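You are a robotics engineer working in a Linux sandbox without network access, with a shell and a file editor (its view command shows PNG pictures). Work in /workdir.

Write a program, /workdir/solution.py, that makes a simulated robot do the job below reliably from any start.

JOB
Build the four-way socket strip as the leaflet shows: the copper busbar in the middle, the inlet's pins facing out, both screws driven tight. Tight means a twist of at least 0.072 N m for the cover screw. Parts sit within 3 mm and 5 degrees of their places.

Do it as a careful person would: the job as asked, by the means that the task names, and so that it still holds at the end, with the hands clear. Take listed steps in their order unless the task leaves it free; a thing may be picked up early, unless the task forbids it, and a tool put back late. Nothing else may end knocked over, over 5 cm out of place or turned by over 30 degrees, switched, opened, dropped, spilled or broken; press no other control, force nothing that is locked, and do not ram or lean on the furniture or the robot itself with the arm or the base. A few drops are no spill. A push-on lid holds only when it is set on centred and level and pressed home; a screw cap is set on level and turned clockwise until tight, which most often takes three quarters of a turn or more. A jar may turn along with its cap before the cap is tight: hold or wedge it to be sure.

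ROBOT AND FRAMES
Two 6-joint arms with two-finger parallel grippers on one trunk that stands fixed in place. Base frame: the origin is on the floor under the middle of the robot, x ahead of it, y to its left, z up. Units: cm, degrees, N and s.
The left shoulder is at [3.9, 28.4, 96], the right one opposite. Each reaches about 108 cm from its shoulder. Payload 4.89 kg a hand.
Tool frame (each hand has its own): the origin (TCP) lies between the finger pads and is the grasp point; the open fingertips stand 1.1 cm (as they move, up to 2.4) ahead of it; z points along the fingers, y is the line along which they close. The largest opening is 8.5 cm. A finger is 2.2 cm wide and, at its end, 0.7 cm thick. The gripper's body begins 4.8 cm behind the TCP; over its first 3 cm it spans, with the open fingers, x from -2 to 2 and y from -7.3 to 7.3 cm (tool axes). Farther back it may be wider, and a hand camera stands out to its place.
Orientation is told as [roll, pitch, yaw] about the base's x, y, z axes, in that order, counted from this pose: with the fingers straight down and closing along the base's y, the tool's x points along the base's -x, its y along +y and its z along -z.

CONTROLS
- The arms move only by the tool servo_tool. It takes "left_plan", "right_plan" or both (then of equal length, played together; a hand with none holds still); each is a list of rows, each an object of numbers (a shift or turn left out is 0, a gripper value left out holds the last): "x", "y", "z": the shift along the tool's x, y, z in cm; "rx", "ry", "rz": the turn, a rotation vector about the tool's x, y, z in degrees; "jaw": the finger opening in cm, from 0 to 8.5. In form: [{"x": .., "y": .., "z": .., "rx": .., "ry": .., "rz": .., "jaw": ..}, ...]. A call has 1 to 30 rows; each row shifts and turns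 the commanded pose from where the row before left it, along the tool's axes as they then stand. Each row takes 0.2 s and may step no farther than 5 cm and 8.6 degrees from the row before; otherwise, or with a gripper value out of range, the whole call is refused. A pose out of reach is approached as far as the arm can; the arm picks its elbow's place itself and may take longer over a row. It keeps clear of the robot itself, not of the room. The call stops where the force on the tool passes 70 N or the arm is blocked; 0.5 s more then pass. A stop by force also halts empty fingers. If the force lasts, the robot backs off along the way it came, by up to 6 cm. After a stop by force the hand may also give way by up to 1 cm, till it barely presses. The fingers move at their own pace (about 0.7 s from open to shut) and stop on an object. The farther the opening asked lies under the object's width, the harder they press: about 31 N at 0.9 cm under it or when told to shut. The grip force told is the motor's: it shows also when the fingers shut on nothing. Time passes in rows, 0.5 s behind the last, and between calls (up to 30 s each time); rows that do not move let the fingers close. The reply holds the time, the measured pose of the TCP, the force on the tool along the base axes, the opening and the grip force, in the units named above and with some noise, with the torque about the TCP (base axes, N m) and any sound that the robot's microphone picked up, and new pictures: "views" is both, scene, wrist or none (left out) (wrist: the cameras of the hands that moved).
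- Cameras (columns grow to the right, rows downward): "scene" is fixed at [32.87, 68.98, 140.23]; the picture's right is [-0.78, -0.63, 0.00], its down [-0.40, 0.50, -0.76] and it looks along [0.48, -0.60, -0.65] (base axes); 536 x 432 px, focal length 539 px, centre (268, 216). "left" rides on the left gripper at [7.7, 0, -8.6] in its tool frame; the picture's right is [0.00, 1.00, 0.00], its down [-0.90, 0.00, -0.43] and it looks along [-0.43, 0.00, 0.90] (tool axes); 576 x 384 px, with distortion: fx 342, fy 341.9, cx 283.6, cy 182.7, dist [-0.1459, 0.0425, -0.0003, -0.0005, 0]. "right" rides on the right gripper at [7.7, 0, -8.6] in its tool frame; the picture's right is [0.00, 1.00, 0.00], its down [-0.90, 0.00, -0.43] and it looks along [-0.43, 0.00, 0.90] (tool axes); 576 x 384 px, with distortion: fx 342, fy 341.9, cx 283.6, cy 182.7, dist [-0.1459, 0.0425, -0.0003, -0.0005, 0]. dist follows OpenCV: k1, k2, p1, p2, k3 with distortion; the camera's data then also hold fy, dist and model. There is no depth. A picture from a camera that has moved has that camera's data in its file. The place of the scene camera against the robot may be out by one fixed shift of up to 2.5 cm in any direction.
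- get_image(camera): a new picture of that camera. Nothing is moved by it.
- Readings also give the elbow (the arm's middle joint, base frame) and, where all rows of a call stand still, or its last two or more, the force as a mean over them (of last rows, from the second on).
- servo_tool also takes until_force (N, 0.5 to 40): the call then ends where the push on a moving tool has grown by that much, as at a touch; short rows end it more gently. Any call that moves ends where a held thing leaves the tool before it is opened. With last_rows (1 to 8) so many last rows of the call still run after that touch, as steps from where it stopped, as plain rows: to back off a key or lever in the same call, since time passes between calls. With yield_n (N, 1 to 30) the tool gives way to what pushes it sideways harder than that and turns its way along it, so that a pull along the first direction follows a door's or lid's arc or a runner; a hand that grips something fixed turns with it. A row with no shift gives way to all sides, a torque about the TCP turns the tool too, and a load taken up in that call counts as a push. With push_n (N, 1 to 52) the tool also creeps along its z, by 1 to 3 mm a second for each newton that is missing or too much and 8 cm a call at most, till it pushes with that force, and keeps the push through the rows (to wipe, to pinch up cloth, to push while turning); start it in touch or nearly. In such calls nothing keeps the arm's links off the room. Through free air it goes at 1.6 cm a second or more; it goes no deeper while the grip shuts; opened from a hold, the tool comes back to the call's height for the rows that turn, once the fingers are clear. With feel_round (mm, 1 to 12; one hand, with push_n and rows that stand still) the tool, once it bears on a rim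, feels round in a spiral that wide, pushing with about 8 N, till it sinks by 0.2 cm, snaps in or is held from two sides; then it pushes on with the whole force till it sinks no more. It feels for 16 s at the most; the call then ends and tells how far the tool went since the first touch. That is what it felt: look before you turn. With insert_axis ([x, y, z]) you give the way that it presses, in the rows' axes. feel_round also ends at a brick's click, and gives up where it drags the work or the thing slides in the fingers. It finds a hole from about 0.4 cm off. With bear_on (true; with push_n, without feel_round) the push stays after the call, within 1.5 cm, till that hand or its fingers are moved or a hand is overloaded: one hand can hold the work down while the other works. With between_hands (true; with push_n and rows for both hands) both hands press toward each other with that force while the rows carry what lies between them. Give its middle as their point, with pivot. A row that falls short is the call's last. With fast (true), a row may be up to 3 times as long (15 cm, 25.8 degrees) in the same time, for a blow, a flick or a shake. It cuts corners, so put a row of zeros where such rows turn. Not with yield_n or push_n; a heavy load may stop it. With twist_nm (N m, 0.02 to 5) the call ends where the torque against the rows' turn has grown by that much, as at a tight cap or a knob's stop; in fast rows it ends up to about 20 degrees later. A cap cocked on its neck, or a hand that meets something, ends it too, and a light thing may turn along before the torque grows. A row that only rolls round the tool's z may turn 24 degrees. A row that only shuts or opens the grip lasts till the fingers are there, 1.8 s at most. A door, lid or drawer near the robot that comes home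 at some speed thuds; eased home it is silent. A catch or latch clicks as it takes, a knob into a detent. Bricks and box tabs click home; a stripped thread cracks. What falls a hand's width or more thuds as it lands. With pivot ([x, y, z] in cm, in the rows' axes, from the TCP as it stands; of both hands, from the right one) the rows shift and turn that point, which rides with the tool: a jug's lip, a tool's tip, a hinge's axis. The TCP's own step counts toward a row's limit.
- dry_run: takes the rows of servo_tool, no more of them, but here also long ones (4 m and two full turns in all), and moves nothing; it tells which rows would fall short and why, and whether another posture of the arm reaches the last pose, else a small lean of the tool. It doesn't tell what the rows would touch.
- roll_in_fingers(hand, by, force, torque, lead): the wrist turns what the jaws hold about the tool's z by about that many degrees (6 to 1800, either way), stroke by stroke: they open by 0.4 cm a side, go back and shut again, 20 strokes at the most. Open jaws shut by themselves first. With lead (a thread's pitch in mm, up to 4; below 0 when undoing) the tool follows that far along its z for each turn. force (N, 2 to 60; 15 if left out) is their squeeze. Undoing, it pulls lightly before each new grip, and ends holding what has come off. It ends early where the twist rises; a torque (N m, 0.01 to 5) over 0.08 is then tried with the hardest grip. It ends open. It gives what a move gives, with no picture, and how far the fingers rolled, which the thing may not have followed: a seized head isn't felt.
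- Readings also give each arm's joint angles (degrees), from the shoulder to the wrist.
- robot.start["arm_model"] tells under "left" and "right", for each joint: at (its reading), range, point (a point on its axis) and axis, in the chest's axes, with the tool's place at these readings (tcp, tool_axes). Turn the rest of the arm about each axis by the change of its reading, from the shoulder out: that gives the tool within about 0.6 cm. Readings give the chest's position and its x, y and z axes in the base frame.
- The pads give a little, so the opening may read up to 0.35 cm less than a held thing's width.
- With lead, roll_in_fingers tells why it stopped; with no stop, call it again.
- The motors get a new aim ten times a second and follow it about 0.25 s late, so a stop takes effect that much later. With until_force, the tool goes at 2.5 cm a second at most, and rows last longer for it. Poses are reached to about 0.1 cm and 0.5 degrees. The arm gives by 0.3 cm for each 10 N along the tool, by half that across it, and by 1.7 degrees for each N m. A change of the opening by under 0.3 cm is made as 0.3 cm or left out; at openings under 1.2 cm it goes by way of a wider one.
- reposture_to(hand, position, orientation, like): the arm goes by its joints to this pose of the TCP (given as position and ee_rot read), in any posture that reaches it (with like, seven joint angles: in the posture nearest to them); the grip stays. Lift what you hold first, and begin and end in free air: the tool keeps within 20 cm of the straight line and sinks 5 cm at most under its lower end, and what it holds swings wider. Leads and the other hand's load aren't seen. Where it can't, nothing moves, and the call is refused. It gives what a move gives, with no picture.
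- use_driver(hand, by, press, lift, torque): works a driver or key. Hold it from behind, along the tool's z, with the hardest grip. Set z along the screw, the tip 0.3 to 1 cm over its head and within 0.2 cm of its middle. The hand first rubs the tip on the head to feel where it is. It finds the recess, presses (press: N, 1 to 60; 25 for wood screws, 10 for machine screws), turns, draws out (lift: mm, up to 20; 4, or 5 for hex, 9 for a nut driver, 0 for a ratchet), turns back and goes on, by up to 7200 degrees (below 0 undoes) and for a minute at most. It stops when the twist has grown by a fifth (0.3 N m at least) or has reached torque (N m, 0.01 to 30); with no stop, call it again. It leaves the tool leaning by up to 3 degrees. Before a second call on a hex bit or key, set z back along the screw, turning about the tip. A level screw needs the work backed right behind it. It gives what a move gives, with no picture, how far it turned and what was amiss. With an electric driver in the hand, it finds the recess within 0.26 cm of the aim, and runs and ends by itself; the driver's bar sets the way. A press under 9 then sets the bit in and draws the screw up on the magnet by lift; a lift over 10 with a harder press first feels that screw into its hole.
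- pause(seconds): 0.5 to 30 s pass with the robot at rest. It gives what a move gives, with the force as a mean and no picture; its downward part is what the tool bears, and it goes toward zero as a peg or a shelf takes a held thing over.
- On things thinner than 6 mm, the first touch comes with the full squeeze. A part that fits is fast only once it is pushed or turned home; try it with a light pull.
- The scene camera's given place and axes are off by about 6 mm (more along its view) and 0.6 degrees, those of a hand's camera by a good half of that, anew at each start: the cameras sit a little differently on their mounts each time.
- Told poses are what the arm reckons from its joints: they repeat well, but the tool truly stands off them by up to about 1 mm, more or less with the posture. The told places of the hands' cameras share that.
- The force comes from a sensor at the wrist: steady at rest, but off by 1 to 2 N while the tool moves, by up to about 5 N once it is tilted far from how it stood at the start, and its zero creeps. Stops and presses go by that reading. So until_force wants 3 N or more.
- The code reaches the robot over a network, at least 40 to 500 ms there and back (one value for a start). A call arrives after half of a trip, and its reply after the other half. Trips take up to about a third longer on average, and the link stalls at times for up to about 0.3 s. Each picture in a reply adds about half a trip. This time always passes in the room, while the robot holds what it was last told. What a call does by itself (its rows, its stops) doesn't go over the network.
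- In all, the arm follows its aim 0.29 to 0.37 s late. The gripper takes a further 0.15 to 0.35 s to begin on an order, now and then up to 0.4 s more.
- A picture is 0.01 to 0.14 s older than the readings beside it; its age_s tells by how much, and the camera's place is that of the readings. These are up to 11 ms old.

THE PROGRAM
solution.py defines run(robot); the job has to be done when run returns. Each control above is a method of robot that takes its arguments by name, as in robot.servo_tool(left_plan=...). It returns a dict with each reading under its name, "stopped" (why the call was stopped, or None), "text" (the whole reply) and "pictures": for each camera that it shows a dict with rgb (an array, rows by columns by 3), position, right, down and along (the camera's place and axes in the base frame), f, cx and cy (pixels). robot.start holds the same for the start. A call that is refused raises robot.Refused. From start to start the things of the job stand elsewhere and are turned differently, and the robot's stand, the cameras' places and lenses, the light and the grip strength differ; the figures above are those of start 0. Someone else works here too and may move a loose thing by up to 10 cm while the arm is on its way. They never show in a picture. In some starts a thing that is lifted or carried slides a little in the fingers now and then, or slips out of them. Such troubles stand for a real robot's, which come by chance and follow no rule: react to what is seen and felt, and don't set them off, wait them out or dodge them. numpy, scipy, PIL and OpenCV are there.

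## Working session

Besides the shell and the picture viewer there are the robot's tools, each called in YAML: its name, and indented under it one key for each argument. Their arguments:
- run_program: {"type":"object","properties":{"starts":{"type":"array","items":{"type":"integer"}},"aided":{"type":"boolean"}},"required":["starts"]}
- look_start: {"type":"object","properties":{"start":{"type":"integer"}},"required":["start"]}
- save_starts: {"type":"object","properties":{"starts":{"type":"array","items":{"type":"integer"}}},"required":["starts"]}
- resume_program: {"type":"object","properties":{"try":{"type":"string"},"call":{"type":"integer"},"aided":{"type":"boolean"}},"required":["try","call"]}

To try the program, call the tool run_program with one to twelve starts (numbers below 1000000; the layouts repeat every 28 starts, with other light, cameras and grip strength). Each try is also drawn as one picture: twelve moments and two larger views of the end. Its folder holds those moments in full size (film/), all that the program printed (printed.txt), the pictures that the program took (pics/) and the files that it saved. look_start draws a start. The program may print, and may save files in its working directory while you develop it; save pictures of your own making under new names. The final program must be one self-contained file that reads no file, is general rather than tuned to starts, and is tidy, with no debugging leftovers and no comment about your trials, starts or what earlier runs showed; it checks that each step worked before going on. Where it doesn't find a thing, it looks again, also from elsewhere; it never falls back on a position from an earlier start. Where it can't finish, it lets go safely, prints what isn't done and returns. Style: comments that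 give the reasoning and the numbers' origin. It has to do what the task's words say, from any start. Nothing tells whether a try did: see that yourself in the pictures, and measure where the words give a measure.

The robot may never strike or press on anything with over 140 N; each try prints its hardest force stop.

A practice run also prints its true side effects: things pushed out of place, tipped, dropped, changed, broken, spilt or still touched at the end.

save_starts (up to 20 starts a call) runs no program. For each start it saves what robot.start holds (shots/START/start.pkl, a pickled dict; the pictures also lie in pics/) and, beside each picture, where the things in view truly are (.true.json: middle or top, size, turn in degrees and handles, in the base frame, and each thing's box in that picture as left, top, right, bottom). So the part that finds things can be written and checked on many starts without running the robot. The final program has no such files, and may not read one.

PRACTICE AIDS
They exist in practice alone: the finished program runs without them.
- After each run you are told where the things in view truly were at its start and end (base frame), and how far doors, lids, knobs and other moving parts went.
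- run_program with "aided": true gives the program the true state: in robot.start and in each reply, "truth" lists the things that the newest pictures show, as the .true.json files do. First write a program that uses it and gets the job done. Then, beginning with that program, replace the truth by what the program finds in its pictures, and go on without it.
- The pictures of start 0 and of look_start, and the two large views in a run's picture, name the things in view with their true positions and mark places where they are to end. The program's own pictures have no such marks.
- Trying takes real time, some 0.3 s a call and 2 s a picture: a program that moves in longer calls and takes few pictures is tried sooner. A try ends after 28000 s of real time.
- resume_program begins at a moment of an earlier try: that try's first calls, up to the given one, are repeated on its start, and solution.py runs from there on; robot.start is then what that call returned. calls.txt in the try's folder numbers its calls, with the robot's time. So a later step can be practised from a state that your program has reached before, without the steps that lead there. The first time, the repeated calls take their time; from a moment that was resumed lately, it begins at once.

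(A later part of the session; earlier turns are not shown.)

```bash
cd /workdir && cat src/10_geometry.py src/20_shapes.py src/30_kinds.py
```

```text
"""Builds the four-way socket strip in the leaflet's order, and drives both of its screws tight.

The parts have under a millimetre of play, which is less than the arms and the cameras are true to.
So each thing has a model that is fitted to the hand cameras' pictures, a held part is measured in
the same picture as its seat, and the last millimetres are found by touch. Every step is checked by
eye or by force; after a setback the hands are freed, what is missing is sought, and it starts anew.
"""

import contextlib
import functools
import itertools
import math
from typing import NamedTuple

import cv2
import numpy as np
from scipy import ndimage
from scipy.spatial import ConvexHull, KDTree
from scipy.spatial.transform import Rotation

# ---------------------------------------------------------------------------------------------
# Poses: 4 x 4 matrices, lengths in cm, angles in degrees
# ---------------------------------------------------------------------------------------------

AXES = X, Y, UP = np.eye(3)
FINGERS_DOWN = np.diag([-1.0, 1.0, -1.0, 1.0])  # the tool's axes at roll = pitch = yaw = 0


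def pose(shift=(0, 0, 0), turn=(0, 0, 0)):
    """The pose with this origin and this rotation vector."""
    T = np.eye(4)
    T[:3, :3] = cv2.Rodrigues(np.radians(np.array(turn, float)))[0]
    T[:3, 3] = shift
    return T


def flat(x, y, z, yaw=0.0):
    return pose((x, y, z), (0, 0, yaw))


def framed(x, y, z, origin):
    """The pose with these axes, made exactly square."""
    T = pose(origin)
    left, _, right = np.linalg.svd(np.c_[x, y, z])
    T[:3, :3] = left @ right
    return T


def inverse(T):
    undone = np.eye(4)
    undone[:3, :3] = T[:3, :3].T
    undone[:3, 3] = -T[:3, :3].T @ T[:3, 3]
    return undone


def apply(T, points):
    return np.asarray(points, float) @ T[:3, :3].T + T[:3, 3]


def shifted(T, by):
    """T moved along the axes of the frame that it is given in."""
    return pose(by) @ T


def raised(T, by):
    return shifted(T, by * UP)


def turned(T, turn, about):
    """T turned by a rotation vector about a point, both in the frame that it is given in."""
    return pose(about, turn) @ pose(-np.asarray(about)) @ T


def on_the_way(start, goal, count):
    """That many poses on the straight way after `start`, up to `goal`."""
    turn, shift = rotvec(inverse(start) @ goal), goal[:3, 3] - start[:3, 3]
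    return [shifted(start @ pose(turn=turn * k / count), shift * k / count) for k in range(1, count + 1)]


def rotvec(T):
    return Rotation.from_matrix(T[:3, :3]).as_rotvec(degrees=True)


def yaw_of(T):
    return math.degrees(math.atan2(T[1, 0], T[0, 0]))


def wrap(angle, period=360.0):
    return (angle + period / 2) % period - period / 2


def length(v):
    return np.linalg.norm(v, axis=-1)


def unit(v):
    v = np.asarray(v, float)
    return v / np.maximum(length(v), 1e-9)[..., None]


def angle_between(a, b):
    return math.degrees(math.acos(np.clip(unit(a) @ unit(b), -1, 1)))


def turn_between(a, b):
    """The shortest rotation vector that takes direction a to direction b."""
    axis = np.cross(a, b)
    return angle_between(a, b) * (unit(axis) if length(axis) > 1e-6 else X)


# ---------------------------------------------------------------------------------------------
# Colours
# ---------------------------------------------------------------------------------------------

# A colour is told relative to the bench's green mat around it, which cancels the light and the
# camera's cast: (log red/green, log blue/green, log brightness). Each paint is a line through
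# this space, measured from faces in shadow to faces in glare, and a tolerance of its hue.
PAINTS = {
    "mat": (0.07, [(0, 0, -0.7), (0, 0, 0.1), (0.04, 0.02, 0.3)]),
    "black": (0.09, [(0, 0, -1.0), (-0.05, -0.02, -1.5), (0.07, 0.05, -1.9), (0.1, 0.05, -1.1), (0.35, 0.16, -0.9),
                     (0.35, 0.16, -0.1)]),
    "grey": (0.06, [(0.25, 0.15, -0.7), (0.31, 0.2, -0.2), (0.32, 0.18, 0.6)]),
    "white": (0.07, [(0.22, 0.12, -0.1), (0.33, 0.16, 0.6), (0.33, 0.14, 1.2)]),
    "steel": (0.07, [(0.2, 0.09, -0.5), (0.25, 0.12, 0.2), (0.33, 0.15, 0.8)]),
    "cream": (0.06, [(0.3, -0.05, -0.3), (0.35, -0.03, 0.2), (0.44, 0.01, 0.65), (0.41, 0.03, 1.0)]),
    "brass": (0.11, [(0.85, -1.15, -1.1), (0.75, -0.75, -0.7), (0.35, -0.65, -0.6), (0.55, -0.45, 0.2),
                     (0.4, -0.27, 0.8), (0.48, -0.58, 1.1), (0.58, -0.68, 0.2)]),
    "copper": (0.10, [(1.2, -0.6, -1.1), (0.68, -0.43, -0.9), (0.95, -0.3, -0.1), (0.72, -0.15, 0.3),
                      (0.55, -0.12, 0.9), (0.84, -0.32, 0.8), (0.9, -0.32, 0.2)]),
    "wood": (0.10, [(0.6, -0.5, -1.5), (0.95, -0.3, -0.7), (0.75, -0.14, -0.2), (0.62, -0.04, 0.05),
                    (0.6, -0.12, -0.5), (0.65, -0.2, -1.0)]),
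    "red": (0.15, [(1.9, 0, -1.4), (1.4, -0.04, -0.8), (1.8, 0.05, -0.2), (1.3, 0.11, 0.25), (1.0, 0.1, 0.45)]),
    "orange": (0.12, [(1.0, -1.4, -0.6), (0.91, -1.15, 0.15), (0.85, -0.7, 0.45), (0.75, -0.42, 0.65)]),
    "yellow": (0.15, [(0.62, -1.4, -0.9), (0.6, -1.4, 0.2), (0.55, -0.7, 0.55)]),
    "blue": (0.14, [(-0.45, 0.62, -1.1), (-0.45, 0.65, -0.5), (-0.2, 0.62, 0.15), (0, 0.52, 0.5)]),
    "green": (0.12, [(-0.95, -0.53, -1.1), (-0.85, -0.52, -0.55), (-0.5, -0.38, -0.05), (-0.3, -0.25, 0.2)]),
}
PAINT_NUMBER = {name: number for number, name in enumerate(PAINTS)}
# Less blue than this is hardly any, and then only tells of the camera's black level.
COLOUR_LOW, COLOUR_STEP, COLOUR_CELLS = np.array([-1.3, -1.4, -2.0]), np.array([0.04, 0.04, 0.1]), (88, 60, 34)


def paint_table():
    """How well each cell of the colour space goes with each paint, from 0 to 1."""
    cells = COLOUR_LOW + COLOUR_STEP * np.indices(COLOUR_CELLS).reshape(3, -1).T
    table = []
    for hue_tolerance, line in PAINTS.values():
        scale = 1 / np.array([hue_tolerance, hue_tolerance, 0.15])
        nearest = np.inf
        for a, b in zip(line * scale, line[1:] * scale):
            along = np.clip((cells * scale - a) @ (b - a) / length(b - a) ** 2, 0, 1)
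            nearest = np.minimum(nearest, length(cells * scale - a - along[:, None] * (b - a)))
        table.append(1 / (1 + (nearest / 1.6) ** 4))
    return np.array(table, np.float32)


PAINT_TABLE = paint_table()


# ---------------------------------------------------------------------------------------------
# Shapes, built of upright prisms
# ---------------------------------------------------------------------------------------------


def oblong(sx, sy, x=0.0, y=0.0):
    return np.array([[-sx, -sy], [sx, -sy], [sx, sy], [-sx, sy]]) / 2 + (x, y)


def disc(diameter, x=0.0, y=0.0, corners=20):
    angle = (np.arange(corners) + 0.5) * 2 * np.pi / corners
    return diameter / 2 * np.c_[np.cos(angle), np.sin(angle)] + (x, y)


def sides(outline):
    """Start, end and outward normal of each side of an anticlockwise outline."""
    ends = np.roll(outline, -1, axis=0)
    along = unit(ends - outline)
    return list(zip(outline, ends, np.c_[along[:, 1], -along[:, 0], np.zeros(len(along))]))


class Solid:
    """A body of prisms, each (outline, height of foot, height of top, ...)."""

    def __init__(self, prisms):
        self.planes, self.corners = [], []
        for outline, foot, top, *_ in prisms:
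            normals = np.array([normal for _, _, normal in sides(outline)])
            self.planes.append((np.vstack([normals, UP, -UP]),
                                np.r_[(normals[:, :2] * outline).sum(1), top, -foot]))
            self.corners.append(np.array([[*corner, z] for z in (foot, top) for corner in outline]))
        self.hull = np.vstack(self.corners)
        self.middle = (self.hull.min(0) + self.hull.max(0)) / 2
        self.radius = length(self.hull - self.middle).max()

    def contains(self, points):
        return np.any([(points @ normals.T < offsets).all(1) for normals, offsets in self.planes], axis=0)

    def hides(self, points, eye):
        """Which lines of sight from `points` to `eye` pass through the body."""
        hidden = np.zeros(len(points), bool)
        sight = unit(eye - points)
        near = np.flatnonzero(length(np.cross(self.middle - points, sight)) < self.radius)
        for normals, offsets in self.planes if len(near) else ():
            gap = offsets - 0.02 - points[near] @ normals.T
            rate = (eye - points[near]) @ normals.T + 1e-12
            enter = np.where(rate < 0, gap / rate, 0).max(1)
            leave = np.where(rate > 0, gap / rate, 1).min(1)
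            hidden[near] |= np.maximum(enter, 0) < np.minimum(leave, 1)
        return hidden


class Shape(Solid):
    """A painted body with points along its edges. A hole is (outline, height of its rim)."""

    SPACING = 0.1
    ROUNDING = 0.07  # radius of the moulded edges

    def __init__(self, prisms, holes=()):
        super().__init__(prisms)
        self.prisms, self.holes, edges = prisms, holes, []
        for outline, foot, top, paint in prisms:
            walls = sides(outline)
            for k, (a, b, out) in enumerate(walls):
                edges += self._edge([*a, top], [*b, top], out, UP, paint)
                edges += self._edge([*a, foot], [*b, foot], out, -UP, paint)
                edges += self._edge([*a, foot], [*a, top], out, walls[k - 1][2], paint, smooth=len(walls) > 8)
        for outline, rim in holes:
            for a, b, out in sides(outline):
                edges += self._edge([*a, rim], [*b, rim], UP, UP, prisms[0][3], brighter=out)
        edges = np.array(edges)
        points, _, face1, face2, brighter = np.split(edges[:, :15], 5, axis=1)
        # Where two prisms join, an edge of one is no edge of the whole; nor is the rim of a filled hole.
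        edges = edges[~self.contains(points + 0.02 * face1 - 0.01 * face2 - 0.1 * brighter)
                      & ~self.contains(points + 0.02 * face2 - 0.01 * face1)]
        self.points, self.tangents, self.face1, self.face2, self.brighter = np.split(edges[:, :15], 5, axis=1)
        self.smooth, self.paint = edges[:, 15] > 0, edges[:, 16].astype(int)
        self.rank = np.arange(len(edges)) * 0.618034 % 1  # thins the points out evenly from afar

    def _edge(self, a, b, face1, face2, paint, smooth=False, brighter=(0, 0, 0)):
        a, b = np.array(a, float), np.array(b, float)
        count = max(1, round(length(b - a) / self.SPACING))
        rest = np.r_[unit(b - a), face1, face2, brighter, smooth, PAINT_NUMBER[paint]]
        return [np.r_[a + (k + 0.5) / count * (b - a), rest] for k in range(count)]

    def facing(self, eye, share):
        """That share of the edge points which face `eye`, and which of them lie on an outline."""
        sight = eye - self.points
        front1, front2 = (sight * self.face1).sum(1) > 0, (sight * self.face2).sum(1) > 0
        outline = front1 != front2
        index = np.flatnonzero(np.where(self.smooth, outline, front1 | front2) & (self.rank < share))
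        index = index[~self.hides(self.points[index], eye)]
        return index, outline[index]


# ---------------------------------------------------------------------------------------------
# The things of the job. Sizes were measured in close-up pictures; the origin is the middle of
# the foot, and x runs along the strip, away from the inlet.
# ---------------------------------------------------------------------------------------------


def handle(size, x, z, turn=(0, 0, 0)):
    """A box by which a thing may be gripped: its pose, in which y is the closing line, and size."""
    return pose((x, 0, z), turn), np.array(size, float)


def mark(x, y, z, left, right):
    """A spot that differs in colour from the places at these two y beside it."""
    return [(x, y, z), (x, left, z), (x, right, z)]


class Kind(Shape):
    """A sort of thing.

    period:  the turn about its z after which it is the same again
    lies_on: the sides on which it can lie, the usual one first
    handles: where it may be gripped, best first; by default its first prism, either way
    marks:   small features that tell which way round it is, where its outline hardly does
    """

    def __init__(self, name, prisms, holes=(), period=180, lies_on=(-UP,), handles=None, marks=()):
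        super().__init__(prisms, holes)
        self.name, self.period, self.marks = name, period, np.array(marks)
        # It is sought as a patch in the paints of its first prism and of what stands over that.
        self.paints = sorted({PAINT_NUMBER[paint] for _, _, top, paint in prisms if top >= prisms[0][2]})
        self.patch = np.vstack([corners for corners, (*_, paint) in zip(self.corners, prisms)
                                if PAINT_NUMBER[paint] in self.paints])
        volumes = [cv2.contourArea(np.float32(outline)) * (top - foot) for outline, foot, top, _ in prisms]
        self.balance = np.average([corners.mean(0) for corners in self.corners], axis=0, weights=volumes)
        sx, sy, sz = np.ptp(self.corners[0], axis=0)
        self.handles = handles or [handle((sx, sy, sz), 0, sz / 2), handle((sy, sx, sz), 0, sz / 2, 90 * UP)]
        self.rests = [self._resting_on(side) for side in lies_on]

    def alike(self, T):
        """All poses in which it looks as it does at T."""
        return [T @ flat(0, 0, 0, yaw) for yaw in range(0, 360, self.period)]

    def _resting_on(self, side):
        """Its pose over the origin when it lies on the stable face nearest to that side."""
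        faces = ConvexHull(self.hull).equations
        depth = faces[:, :3] @ self.balance + faces[:, 3]
        under = self.balance - depth[:, None] * faces[:, :3]
        stable = faces[(under @ faces[:, :3].T + faces[:, 3] < 0.005).all(1), :3]
        T = pose(turn=turn_between(stable[np.argmax(stable @ side)], -UP))
        return shifted(T, -np.r_[apply(T, self.middle)[:2], apply(T, self.hull)[:, 2].min()])


@functools.cache
def assembled(kind, parts):
    """That kind with parts standing in it, each (kind, x, y, z, yaw), as one shape."""
    prisms, holes = list(kind.prisms), list(kind.holes)
    for part, x, y, z, yaw in parts:
        turn = flat(0, 0, 0, yaw)[:2, :2].T
        prisms += [(outline @ turn + (x, y), foot + z, top + z, paint) for outline, foot, top, paint in part.prisms]
        holes += [(outline @ turn + (x, y), rim + z) for outline, rim in part.holes]
    prisms.sort(key=lambda prism: -np.ptp(prism[0], axis=0).prod() * (prism[2] - prism[1]))
    return Kind(kind.name, prisms, holes, kind.period) if parts else kind


SOCKETS = (-1.8, 2.6, 7.0, 11.4)
SCREW_HOLES = (-6.2, 14.8)
RACK_GROOVES = (-3.6, 0, 3.6)
PLATE_TOP, POCKET_FLOOR, RECESS_FLOOR = 1.0, 0.4, 2.0
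COVER_SEAT, STRIP_TOP = 0.7, 3.7
BLOCK_FLOOR, BLOCK_TOP = 0.4, 5.2
SCREW_SHAFT, SCREW_HEAD, SCREW_LENGTH = 2.0, 2.16, 2.32  # from its tip: under, in and on its head
FOOT_OR_SIDE = (-UP, X, Y)
CONTACTS = (-6.6, -2.2, 2.2, 6.6)  # along a busbar

BASE = Kind(
    "base", [(oblong(32, 5.4), 0, PLATE_TOP, "grey")] + [(disc(1.2, x), PLATE_TOP, 3.4, "grey") for x in SCREW_HOLES],
    [(outline, PLATE_TOP) for outline in
     [oblong(1.66, 2.86, -15), oblong(1.46, 1.26, -12.2, 1.3), oblong(1.46, 1.66, -12.2, -1.3),
      oblong(2.26, 3.06, -9.2), disc(1.26, -6.2, -1.7)]
     + [oblong(14.26, 0.66, 4.8, y) for y in (-1.4, 0, 1.4)]
     + [oblong(3.06, 0.36, x, y) for x in SOCKETS for y in (-2.2, 2.2)]]
    + [(disc(0.44, x), 3.4) for x in SCREW_HOLES],
    period=360, handles=[handle((3, 5.4, 1), x, 0.5) for x in (0, -3, 3, -6, 6)])
COPPER, BRASS = [Kind(  # its marks are the dark slots in the tops of its contacts
    f"{metal} busbar", [(oblong(14.2, 0.22), 0, 1.6, metal)] + [(oblong(1, 0.6, x), 0, 1.6, metal) for x in CONTACTS],
    lies_on=(-UP, Y), marks=[mark(x, 0, 1.6, -0.2, 0.2) for x in CONTACTS],
    handles=([handle((2.4, 0.22, 1.6), x, 0.8) for x in (0, -4.4, 4.4)]
             + [handle((1.6, 1.6, 0.6), x, 0.8, 90 * X) for x in (-6.3, 6.3)]))
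    for metal in ("copper", "brass")]
INSERT = Kind(
    "insert", [(oblong(4, 4.7), 1.8, 2.3, "black")] + [(oblong(3, 0.3, 0, y), 0, 1.8, "black") for y in (-2.2, 2.2)],
    [(oblong(2.66, 3.06), 2.3)] + [(oblong(0.7, 0.22, 0, y), RECESS_FLOOR) for y in (-1.1, 0, 1.1)],
    lies_on=(*FOOT_OR_SIDE, UP), handles=[handle((3, 4.7, 2.3), 0, 1.15), handle((4.7, 4, 0.5), 0, 2.05, 90 * UP)])
SHUTTER = Kind("shutter", [(oblong(2.6, 3), 0, 0.95, "red")], lies_on=FOOT_OR_SIDE)
SURGE_BLOCK = Kind("surge block", [(oblong(1.4, 1.2), 0, 2.2, "blue")], lies_on=FOOT_OR_SIDE)
CUTOUT = Kind("cutout", [(oblong(1.4, 1.6), 0, 2.6, "cream"), (disc(0.7), 2.6, 3.7, "red")], lies_on=FOOT_OR_SIDE)
LENS = Kind("pilot lens", [(disc(1.2), 0, 2.3, "green"), (disc(0.76), 2.3, 3.35, "green")], period=18, lies_on=(-UP, X),
            handles=[handle((1.2, 1.2, 2.3), 0, 1.15, yaw * UP) for yaw in range(0, 180, 18)])
ROCKER = Kind("rocker", [(oblong(2.2, 3), 0, 3.2, "black"), (oblong(1.65, 2.4), 3.2, 3.45, "black"),
                         (oblong(1.65, 2.4), 3.45, 3.75, "orange")], lies_on=(*FOOT_OR_SIDE, UP))
INLET = Kind(  # its pins are on the -x face; its marks are the three brass tabs on top, which lie toward +x
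    "inlet", [(oblong(1.6, 2.8), 0, 2.4, "black")], period=360, lies_on=(*FOOT_OR_SIDE, -X, -Y, UP),
    marks=[mark(0.35, y, 2.4, y - 0.37, y + 0.37) for y in (-0.75, 0, 0.75)])
COVER = Kind(
    "cover", [(oblong(32.5, 5.9), 0, 3, "white")],
    [(outline, 3) for outline in [oblong(2.3, 3.08, -9.2), disc(0.86, -12.2, -1.3), disc(0.92, -6.2, -1.7)]
     + [disc(0.52, x) for x in SCREW_HOLES] + [oblong(0.77, 0.28, x, y) for x in SOCKETS for y in (-1.1, 0, 1.1)]],
    period=360, lies_on=(-UP, Y, -Y),
    handles=([handle((3, 5.9, 3), x, 1.5) for x in (0, -4, 4, -8, 8)]
             + [handle((3, 3, 5.9), x, 1.5, 90 * X) for x in (-4, 4)]))
SCREW = Kind(  # the origin is its tip; its marks lie across its bright head, which is twice as wide as the shaft
    "screw", [(disc(0.8), SCREW_SHAFT, SCREW_LENGTH, "steel"), (disc(0.4), 0, SCREW_SHAFT, "steel")],
    period=18, lies_on=(X,), handles=[handle((0.8, 0.85, 0.32), 0, SCREW_HEAD, yaw * UP) for yaw in range(0, 180, 18)],
    marks=[mark(x, y, SCREW_HEAD, -0.75, 0.75) for x, y in ((0.3, -0.27), (0.4, 0), (0.3, 0.27))])
DRIVER = Kind(  # the origin is its tip
    "screwdriver", [(disc(2.66, corners=6), 9.15, 14.15, "yellow"), (disc(2.06, corners=6), 14.15, 14.7, "yellow"),
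                    (disc(1.94), 7.25, 8.35, "black"), (disc(0.54), 0.4, 7.25, "steel")],
    period=60, lies_on=(X,),
    handles=[handle((1.3, 2.22, 5.4), 0, 11.8, yaw * UP) for yaw in (30, 90, 150)]
    + [handle((0.6, 2.56, 5.4), 0, 11.8)])
DRIVER_BLOCK = Kind("screwdriver's block", [(oblong(7, 7), 0, BLOCK_TOP, "wood")], [(disc(0.56), BLOCK_TOP)],
                    period=90)
SCREW_BLOCK = Kind("screw block", [(oblong(9, 5), 0, 1.2, "wood")], [(disc(0.45, x), 1.2) for x in (-2.25, 2.25)])
RACK = Kind("busbar rack", [(oblong(16.5, 10), 0, 1, "wood")], [(oblong(14.3, 0.66, 0, y), 1) for y in RACK_GROOVES])
```

```bash
cd /workdir && cat src/40_views.py
```

```text
# ---------------------------------------------------------------------------------------------
# Seeing: models are laid over the hand cameras' pictures and pulled onto the edges there
# ---------------------------------------------------------------------------------------------

# Spreads (shifts, then turns) by which a fit may move a thing.
ON_BENCH = (1, 1, 0.005, 0.01, 0.01, 20)
ANY_POSE = (1, 1, 1, 15, 15, 20)


def tip_reach(opening):
    """How far the fingertips stand ahead of the TCP; they swing on links 5.7 cm long."""
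    return 2.4 - 5.7 + math.sqrt(5.7 ** 2 - ((opening - 1.3) / 2) ** 2)


def finger_boxes(opening, margin=0.0):
    """Pads, their backings, knuckles and links in the tool frame, as the other hand sees them."""
    tip = tip_reach(opening)
    boxes = [(2.2, 0, 0.7, 3.75, 0), (1.6, 0.7, 1.35, 3.75, 0.55), (3, 0, 3.3, 6, 3.7), (4, 1, 3.9, 11, 5.6)]
    return [(oblong(width + 2 * margin, outer - inner + 2 * margin, 0, side * (opening + inner + outer) / 2),
             tip - back - margin, tip - front + margin)
            for width, inner, outer, back, front in boxes for side in (-1, 1)]


class View:
    """A picture of a hand's camera.

    The camera's place is reckoned from the tool's, so that the two share their errors.
    """

    def __init__(self, picture, hand):
        self.picture, self.hand, self.tool = picture, hand, hand.pose
        self.fingers = Solid(finger_boxes(hand.opening + 0.3, 0.15) + [(oblong(4.4, 9), -9, -4.4)])
        self.image = cv2.GaussianBlur(picture["rgb"].astype(np.float32), (0, 0), 0.7)
        self.height, self.width = self.image.shape[:2]
        self.colours = self._colour_cells()
        background = cv2.medianBlur(picture["rgb"], 31)  # wipes out what is as thin as a screw
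        self.stands_out = np.clip(length(np.log((self.image + 8) / (background + 8.0))) / 0.25, 0, 1)

    def _colour_cells(self):
        red, green, blue = np.moveaxis(np.log(self.image + 8), 2, 0)
        colour = np.dstack([red - green, blue - green, (red + green + blue) / 3])
        mat = (colour[..., 0] < -0.2) & (colour[..., 1] < 0.1) & (green > 3.6)
        usual = np.median(colour[mat], axis=0) if mat.sum() > 500 else np.array([-0.35, -0.14, 4.5])
        mat &= (np.abs(colour - usual) < (0.15, 0.1, 0.8)).all(2)
        # Shadows and glare change slowly over the bench, so the mat's brightness is taken locally.
        sums = cv2.blur(np.dstack([mat * (colour[..., 2] - usual[2]), mat]), (121, 121))
        colour -= usual
        colour[..., 2] -= sums[..., 0] / (sums[..., 1] + 0.02)
        cell = np.round((colour - COLOUR_LOW) / COLOUR_STEP).astype(int)
        return np.ravel_multi_index(np.moveaxis(cell, 2, 0), COLOUR_CELLS, mode="clip").astype(np.int32)

    @property
    def camera(self):
        return self.tool @ self.hand.mount

    def pixels(self, points):
        seen = apply(inverse(self.camera), points)
        x, y = np.moveaxis(seen[..., :2] / np.maximum(seen[..., 2:], 0.1), -1, 0)
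        k1, k2, p1, p2, k3 = self.picture["dist"]
        r = np.minimum(x * x + y * y, 2.0)  # the lens model only holds as far as the corners
        radial = 1 + r * (k1 + r * (k2 + r * k3))
        u = x * radial + 2 * p1 * x * y + p2 * (r + 2 * x * x)
        v = y * radial + 2 * p2 * x * y + p1 * (r + 2 * y * y)
        return np.stack([self.picture["f"] * u + self.picture["cx"], self.picture["fy"] * v + self.picture["cy"]], -1)

    def shows(self, points, others=()):
        """Which points lie in the picture with neither the fingers nor `others` in front."""
        pixels = self.pixels(points)
        shown = ((pixels > 4) & (pixels < (self.width - 5, self.height - 5))).all(1)
        for solid, T in [(self.fingers, self.tool), *others]:
            back = inverse(T)
            shown[shown] = ~solid.hides(apply(back, points[shown]), apply(back, self.camera[:3, 3]))
        return shown

    def covered_by(self, others):
        """Mask of the pixels that belong to these things, with a seam of 2 pixels."""
        mask = np.zeros((self.height, self.width), np.uint8)
        for solid, T in others:
            for corners in solid.corners:
                a, b = np.split(apply(T, corners), 2)
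                for part in np.linspace(0, 0.75, 4):  # in pieces, since the lens bends long edges
                    ring = np.vstack([c + share * (np.roll(c, 1, 0) - c)
                                      for c in (a, b) for share in (part, part + 0.25)])
                    cv2.fillConvexPoly(mask, cv2.convexHull(np.round(self.pixels(ring)).astype(np.int32)), 1)
        return cv2.dilate(mask, np.ones((5, 5), np.uint8)) > 0

    def paint_at(self, pixels, paint):
        """How well these pixels go with a paint. Steel is told from white and grey by being on thin things only."""
        u, v = np.moveaxis(np.round(pixels).astype(int), -1, 0)
        at = np.clip(v, 0, self.height - 1), np.clip(u, 0, self.width - 1)
        return PAINT_TABLE[paint, self.colours[at]] * np.where(paint == PAINT_NUMBER["steel"], self.stands_out[at], 1)

    def shades_at(self, pixels):
        """The logarithms of red, green and blue at a table of pixels."""
        return np.log(cv2.remap(self.image, pixels.astype(np.float32), None, cv2.INTER_LINEAR) + 8)


class Edges:
    """The edge points of a shape that one view shows, about three pixels apart."""

    def __init__(self, view, shape, T, others=()):
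        self.view, self.shape = view, shape
        eye = apply(inverse(T), view.camera[:3, 3])
        self.pixels_per_cm = view.picture["f"] / length(eye - shape.middle)
        index, outline = shape.facing(eye, self.pixels_per_cm * shape.SPACING / 2.5)
        shown = view.shows(apply(T, shape.points[index]), others)
        self.index, self.outline = index[shown], outline[shown]

    def match(self, T, reach, by_paint=False):
        """Seeks each point's edge up to `reach` pixels across it.

        By paint, only the outline is sought, as the place where the thing's colour ends: that is
        coarse, but is not led astray by other edges. Returns the points, the pixels that each moves
        across its edge per cm of shift, the pixels that it has to move, and how sure that is.
        """
        view, shape, index = self.view, self.shape, self.index
        points = apply(T, shape.points[index])
        at = view.pixels(points)
        rates = np.stack([view.pixels(points + 0.01 * axis) - at for axis in AXES], -1) / 0.01 @ T[:3, :3]
        along = unit(np.einsum("npk,nk->np", rates, shape.tangents[index]))
        across = np.c_[-along[:, 1], along[:, 0]]
        rate = np.einsum("npk,np->nk", rates, across)
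        outward = np.where(self.outline[:, None], (shape.face1 + shape.face2)[index], shape.brighter[index])
        side = np.sign((rate * outward).sum(1))[:, None]
        # A rounded edge's outline lies inside that of a sharp one.
        inset = sum(np.abs((rate * face[index]).sum(1)) for face in (shape.face1, shape.face2)) - length(rate)
        at = at - (shape.ROUNDING * inset * (self.outline & ~shape.smooth[index]))[:, None] * side * across
        steps = np.arange(-reach - 1, reach + 1.1, 0.5)
        lines = at[:, None] + steps[:, None] * across[:, None]
        lines = np.stack([lines + k * along[:, None] for k in (-1, 0, 1)]).astype(np.float32)
        paint = shape.paint[index, None]
        just_inside = at[:, None] - side[..., None] * across[:, None] * [[0.8], [1.6], [2.6]]
        self.painted = view.paint_at(just_inside, paint).max(1)
        if by_paint:
            profile = ndimage.gaussian_filter1d(view.paint_at(lines, paint).mean(0), 1.5, axis=1)
            slope = np.maximum(-side * (profile[:, 2:] - profile[:, :-2]), 0) * self.outline[:, None] * 50
        else:
            profile = sum(cv2.remap(view.image, line, None, cv2.INTER_CUBIC) for line in lines) / 3
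            change = profile[:, 2:] - profile[:, :-2]
            hole = (side != 0) & ~self.outline[:, None]  # a hole is darker than its rim
            slope = np.where(hole, np.maximum(side * change.sum(2) / math.sqrt(3), 0), length(change))
        before, slope, after, steps = slope[:, :-2], slope[:, 1:-1], slope[:, 2:], steps[2:-2]
        peak = (slope >= before) & (slope > after)
        best = np.arange(len(index)), np.argmax(peak * np.sqrt(slope) * np.exp(-0.5 * (steps / reach) ** 2), axis=1)
        between = 0.5 * (before - after)[best] / np.minimum((before - 2 * slope + after)[best], -1e-6)
        sure = peak[best] * np.clip((slope[best] - 2) / 8, 0, 1)  # the grain makes slopes of about 2
        return points, rate @ T[:3, :3].T, steps[best[1]] + 0.5 * np.clip(between, -1, 1), sure


def pose_rates(points, rate, frame):
    """Pixels per cm and per degree when the points shift and turn in the given frame."""
    turn = np.radians(np.cross(points - frame[:3, 3], rate))
    return np.hstack([rate @ frame[:3, :3], turn @ frame[:3, :3]])


def robust_step(rates, misses, sure, reach, spread, so_far, worth=150):
    """Least squares that discounts stray edges and holds the sum of the steps to `spread`."""
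    stiffness = 1 / np.square(spread)
    sure = sure * min(1, worth / len(sure))  # neighbouring points err alike, so more tell no more
    step = np.zeros(len(spread))
    for _ in range(5):
        weight = sure / (1 + ((misses - rates @ step) / (0.25 * reach)) ** 2)
        step = np.linalg.solve(rates.T @ (rates * weight[:, None]) + np.diag(stiffness),
                               rates.T @ (weight * misses) - stiffness * so_far)
    return step


def fit(shape, T, views, spread=ON_BENCH, others=(), doubt=0.0, frame=None):
    """The pose near T in which the shape lies on the pictures' edges, and how well, from 0 to 1.

    `doubt` is how many cm T may be off. `spread` is told in `frame`, or about the shape's middle.
    """
    frame = pose(apply(T, shape.middle)) if frame is None else frame
    rounds = [(doubt * share, True) for share in (1, 1, 0.6, 0.4) if doubt]
    rounds += [(0.15, False), (0.1, False), (0, False), (0, False)]
    so_far, edges = np.zeros(6), []
    for number, (slack, by_paint) in enumerate(rounds):
        if number % 2 == 0:
            edges = [e for e in (Edges(view, shape, T, others) for view in views) if len(e.index) > 8]
        if not edges:
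            return T, 0.0
        reach = max(2, min(25, round(slack * max(e.pixels_per_cm for e in edges))))
        points, rate, misses, sure = map(np.concatenate, zip(*[e.match(T, reach, by_paint) for e in edges]))
        step = robust_step(pose_rates(points, rate, frame), misses, sure, reach, spread, so_far)
        T = frame @ pose(step[:3], step[3:]) @ inverse(frame) @ T
        frame = frame @ pose(step[:3])
        so_far += step
    outline = np.concatenate([e.outline for e in edges])
    found = sure / (1 + (misses / np.maximum(0.9, 0.045 * length(rate))) ** 4)
    painted = np.concatenate([e.painted for e in edges])
    return T, float(np.average(np.where(outline, found * painted, found), weights=np.where(outline, 1, 0.5)))


def fit_in_jaws(shape, T, view, others, pads):
    """Like `fit` for a held thing. The `pads` square it, but it may be off along their x, or have slid down.

    Seen from so near, a dark thing's colours tell little, so it is judged by its edges alone, and
    most by those that a shift would have moved. One view hardly tells the two kinds of shift apart
    in a small thing, so a slide has to fit clearly better.
    """
    across, down = (0.1, 0.05, 0.01, 0.03, 0.05, 0.1), (0.01, 0.05, 0.1, 0.03, 0.05, 0.1)
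    starts = [(x * X, across) for x in (0, -0.15, 0.15, -0.3, 0.3)]
    starts += [(z * UP, down) for z in np.arange(0.2, min(2.7, np.ptp(shape.hull[:, 2]) - 0.3), 0.2)]
    if shape is SCREW:  # its head is too short to be squared well, and a slide along its length does no harm
        starts = [(0 * X, (0.02, 0.05, 0.01, 0.03, 0.05, 3))]
    if shape is DRIVER:  # it is seen end on, so that a shift across would be taken for a slide along it
        pads, starts = T, [(-z * UP, (0.005, 0.005, 0.1, 0.01, 0.01, 3)) for z in np.arange(-0.4, 2.7, 0.2)]
    fits = [(0.0, T, 0.0)]
    for shift, spread in starts:
        found, _ = fit(shape, shifted(T, pads[:3, :3] @ shift), [view], spread, others, frame=pads)
        edges = Edges(view, shape, found, others)
        if len(edges.index) > 8:
            _, rate, misses, sure = edges.match(found, 3)
            weights = np.abs(rate @ view.camera[:3, 1]) + 0.3 * length(rate)
            quality = np.average(sure * (np.abs(misses) < 1.5), weights=weights)
            x, _, z = np.abs((found - T)[:3, 3] @ pads[:3, :3])
            fits.append((quality - 0.5 * x - min(0.5 * z, 0.1), found, quality))
    return max(fits, key=lambda found: found[0])[1:]


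def mark_contrast(kind, T, views, others):
    """How plainly a kind's marks show at T: about 0.1 if they are missing, over 0.4 if they are there."""
    contrasts, weights = [0.25], [0.5]  # what is told of marks that are out of sight
    for view in views:
        eye = apply(inverse(T), view.camera[:3, 3])
        facing = T @ flat(0, 0, 0, math.degrees(math.atan2(eye[1], eye[0]))) if kind is SCREW else T
        points = apply(facing, kind.marks)
        pixels = view.pixels(points)
        shades = view.shades_at(pixels)
        sharp = np.clip(length(pixels[:, 1] - pixels[:, 2]) / 2 - 2.5, 0, 1)  # the blur is about three pixels wide
        contrasts += [*length(shades[:, 1:] - shades[:, :1]).min(1)]
        weights += [*sharp * view.shows(points[:, 0], [(kind, facing), *others])]
    return np.average(contrasts, weights=weights)


def find_head(hole, views):
    """Seeks a screw's head over a hole in the cover, as a circle that is darker than the white around it.

    Gives the middle of the head's underside in the hole's frame, and how plainly it shows, from 0 to 1.
    """
    places = np.mgrid[-0.9:0.91:0.06, -0.9:0.91:0.06, -0.2:1.6:0.06].reshape(3, -1).T
    circle, plain = disc(2, corners=24), 0
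    for view in views:
        middles = view.pixels(apply(hole, places))[:, None]
        radius = 0.44 * view.picture["f"] / length((view.camera - hole)[:3, 3])
        inside, outside = (view.shades_at(middles + (radius + step) * circle).mean(2) for step in (-1.5, 1.5))
        plain += np.sqrt(np.clip((outside - inside) / 0.3, 0, 1)).mean(1) / len(views)
    return places[np.argmax(plain)], plain.max()


def right_way_round(kind, T, views, others):
    """T, or the pose with half a turn more on the bench if the marks show clearly better there."""
    other = turned(T, 180 * UP, apply(T, kind.middle))
    if len(kind.marks) and mark_contrast(kind, other, views, others) > mark_contrast(kind, T, views, others) + 0.1:
        return other
    return T


def calibrate(hand, shape, T, views):
    """Corrects the camera's mount so that all views put the shape in one place.

    The arm errs by up to 1 mm with its posture, so each view may shift the shape by that much.
    """
    spread = (1, 1, 0.001, 0.01, 0.01, 5) + (0.5, 0.5, 0.8, 0.6, 0.6, 0.6) + (0.15,) * 3 * len(views)
    so_far = np.zeros(len(spread))
    for reach, by_paint in [(25, True), (20, True), (12, True), (8, True), (5, False), (3, False)] + 3 * [(2, False)]:
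        matches = []
        for view, own, shift in zip(views, np.eye(len(views)), so_far[12:].reshape(-1, 3)):
            edges = Edges(view, shape, shifted(T, shift))
            if len(edges.index) > 8:
                points, rate, misses, sure = edges.match(shifted(T, shift), reach, by_paint)
                rates = [pose_rates(points, rate, T), -pose_rates(points, rate, view.camera), np.kron(own, rate)]
                matches.append((np.hstack(rates), misses, sure))
        rates, misses, sure = map(np.concatenate, zip(*matches))
        step = robust_step(rates, misses, sure, reach, spread, so_far, 900)
        T = T @ pose(step[:3], step[3:6])
        hand.mount = hand.mount @ pose(step[6:9], step[9:12])
        so_far += step


def grid_over(area, cell):
    return np.stack(np.meshgrid(np.arange(*area[0], cell), np.arange(*area[1], cell), indexing="ij"), -1)


def paint_signs(views, points, paints, others):
    """Each view's sign of these paints at a grid of points; NaN where it shows `others` or nothing."""
    flat_points = points.reshape(-1, 3)
    signs = np.full((len(views), len(flat_points)), np.nan, np.float32)
    for sign, view in zip(signs, views):
        shown = view.shows(flat_points)
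        pixels = view.pixels(flat_points[shown])
        covered = view.covered_by(others)[tuple(np.round(pixels[:, ::-1].T).astype(int))]
        sign[shown] = np.where(covered, np.nan, np.max([view.paint_at(pixels, paint) for paint in paints], axis=0))
    return signs.reshape(-1, *points.shape[:-1])


def likely_places(kind, rest, size, views, area, floor, others, count):
    """Poses at which the bench, seen from above, shows a patch of that size in that kind's paints.

    `floor` gives the height under points, and NaN where nothing can lie.
    """
    cell = 0.2 if size.min() < 1.5 else 0.3 if size.min() < 5 else 0.5
    grid = grid_over(area, cell)
    level = apply(rest, kind.middle)[2] if kind is SCREW else apply(rest, kind.corners[0])[:, 2].max() - 0.1
    points = np.dstack([grid, np.nan_to_num(floor(grid)) + level])
    signs = paint_signs(views, points, kind.paints, others)
    # What lies at another height shows at other places from view to view, hence the least sign.
    mean = np.nansum(signs, 0) / np.maximum(np.isfinite(signs).sum(0), 1)
    patch = (mean + np.nan_to_num(np.fmin.reduce(signs))).astype(np.float32) / 2
    half = int(length(size) / 2 / cell) + 4
    offsets = cell * np.stack(np.mgrid[-half:half + 1, -half:half + 1], -1)
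    yaws = np.linspace(0, 180, max(6, int(3 * size.max())), endpoint=False)
    answers = []
    for yaw in yaws:
        outside = (np.abs(offsets @ flat(0, 0, 0, yaw)[:2, :2]) - size / 2).max(2) / cell
        inner, rim = np.clip(0.5 - outside, 0, 1), (outside > 1) & (outside < 3.5)
        answers.append(cv2.filter2D(patch, -1, inner / inner.sum() - 0.7 * rim / rim.sum()))
    answer = np.max(answers, 0) * np.isfinite(floor(grid))
    if kind.radius < 3.5:  # print on labels and on the leaflet looks like small parts, but has no mat around it
        mat = np.nan_to_num(np.fmax.reduce(paint_signs(views, points, [PAINT_NUMBER["mat"]], others)), nan=1)
        width = round(max(4.2, math.sqrt(7 * size.prod())) / cell)  # so the thing itself takes a seventh at most
        around = cv2.blur(np.float32((mat > 0.3) | (floor(grid) > BENCH_TOP)), (width, width))
        answer *= np.interp(around, (0.5 if kind is SCREW else 0.3, 0.85), (0, 1))
    places = []
    while len(places) < count and answer.max() > 0.08:
        peak = np.unravel_index(np.argmax(answer), answer.shape)
        places.append(flat(*grid[peak], floor(grid[peak]), yaws[np.argmax([a[peak] for a in answers])]))
        answer[(np.abs((grid - grid[peak]) @ places[-1][:2, :2]) < 0.6 * size + 0.6).all(2)] = 0
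    return places


def mat_around(footprint, size, views, others):
    """The share of bare mat in what the views show closely around a footprint of that size."""
    ring = apply(footprint, [(*point, 0) for a, b, _ in sides(oblong(*size + 1.2)) for point in np.linspace(a, b, 6)])
    signs = [view.paint_at(view.pixels(ring), PAINT_NUMBER["mat"])[view.shows(ring, others)] for view in views]
    return np.mean(np.concatenate([[1.0], *signs]) > 0.08)


def judge(kind, T, views, others):
    """A factor on the quality of a fit at a new place: thin evidence and missing marks count against it."""
    shown = sum(view.shows(apply(T, kind.points[::7]), others).mean() for view in views)
    factor = np.interp(shown, (0.3, 1, 2), (0.3, 0.9, 1))
    if len(kind.marks):
        contrasts = (0.25, 0.4, 0.5) if kind is SCREW else (0.1, 0.25, 0.4)
        factor *= np.interp(mark_contrast(kind, T, views, others), contrasts, (0.4, 0.9, 1))
    return factor


def search(kind, rests, views, area, floor, others, count, spread=ON_BENCH):
    """Fits of that kind at its `count` likeliest places for each way to lie, as (quality, pose).

    Unless it is sought on the bench only, just the things of its own colour are masked.
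    """
    masked = [(other, T) for other, T in others if spread is ON_BENCH or set(other.paints) & set(kind.paints)]
    fits = []
    for rest in rests:
        patch = apply(rest, kind.patch)[:, :2]
        size, rest = np.ptp(patch, axis=0), shifted(rest, np.r_[-(patch.min(0) + patch.max(0)) / 2, 0])
        period = kind.period if abs(rest[2, 2]) > 0.9 else 360
        step = 180 if size.max() > 1.7 * size.min() else 45
        doubts = (0.8, 2.5) if size.min() > 4.9 else (0.8,)  # what stands in a large thing makes its patch lopsided
        for place in likely_places(kind, rest, size, views, area, floor, masked, count):
            near = sorted((view for view in views if view.shows(apply(place, [0.5 * UP]), others)[0]),
                          key=lambda view: length(view.camera[:3, 3] - place[:3, 3]))[:3]
            for yaw, doubt in itertools.product(range(0, period, step), doubts):
                T, quality = fit(kind, place @ flat(0, 0, 0, yaw) @ rest, near, spread, others, doubt)
                if kind.name in (BASE.name, COVER.name) and quality:  # they are sought before the cameras agree
                    quality = np.mean([fit(kind, T, [view], ON_BENCH, others, 0.5)[1] for view in near])
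                if kind is SCREW and spread is ON_BENCH:  # the edges of the leaflet and of labels look like one
                    bare = mat_around(T @ inverse(rest), size, near, [*others, (kind, T)])
                    quality *= np.interp(bare, (0.5, 0.85), (0.2, 1))
                fits.append((quality * judge(kind, T, near, others), T))
    return fits
```

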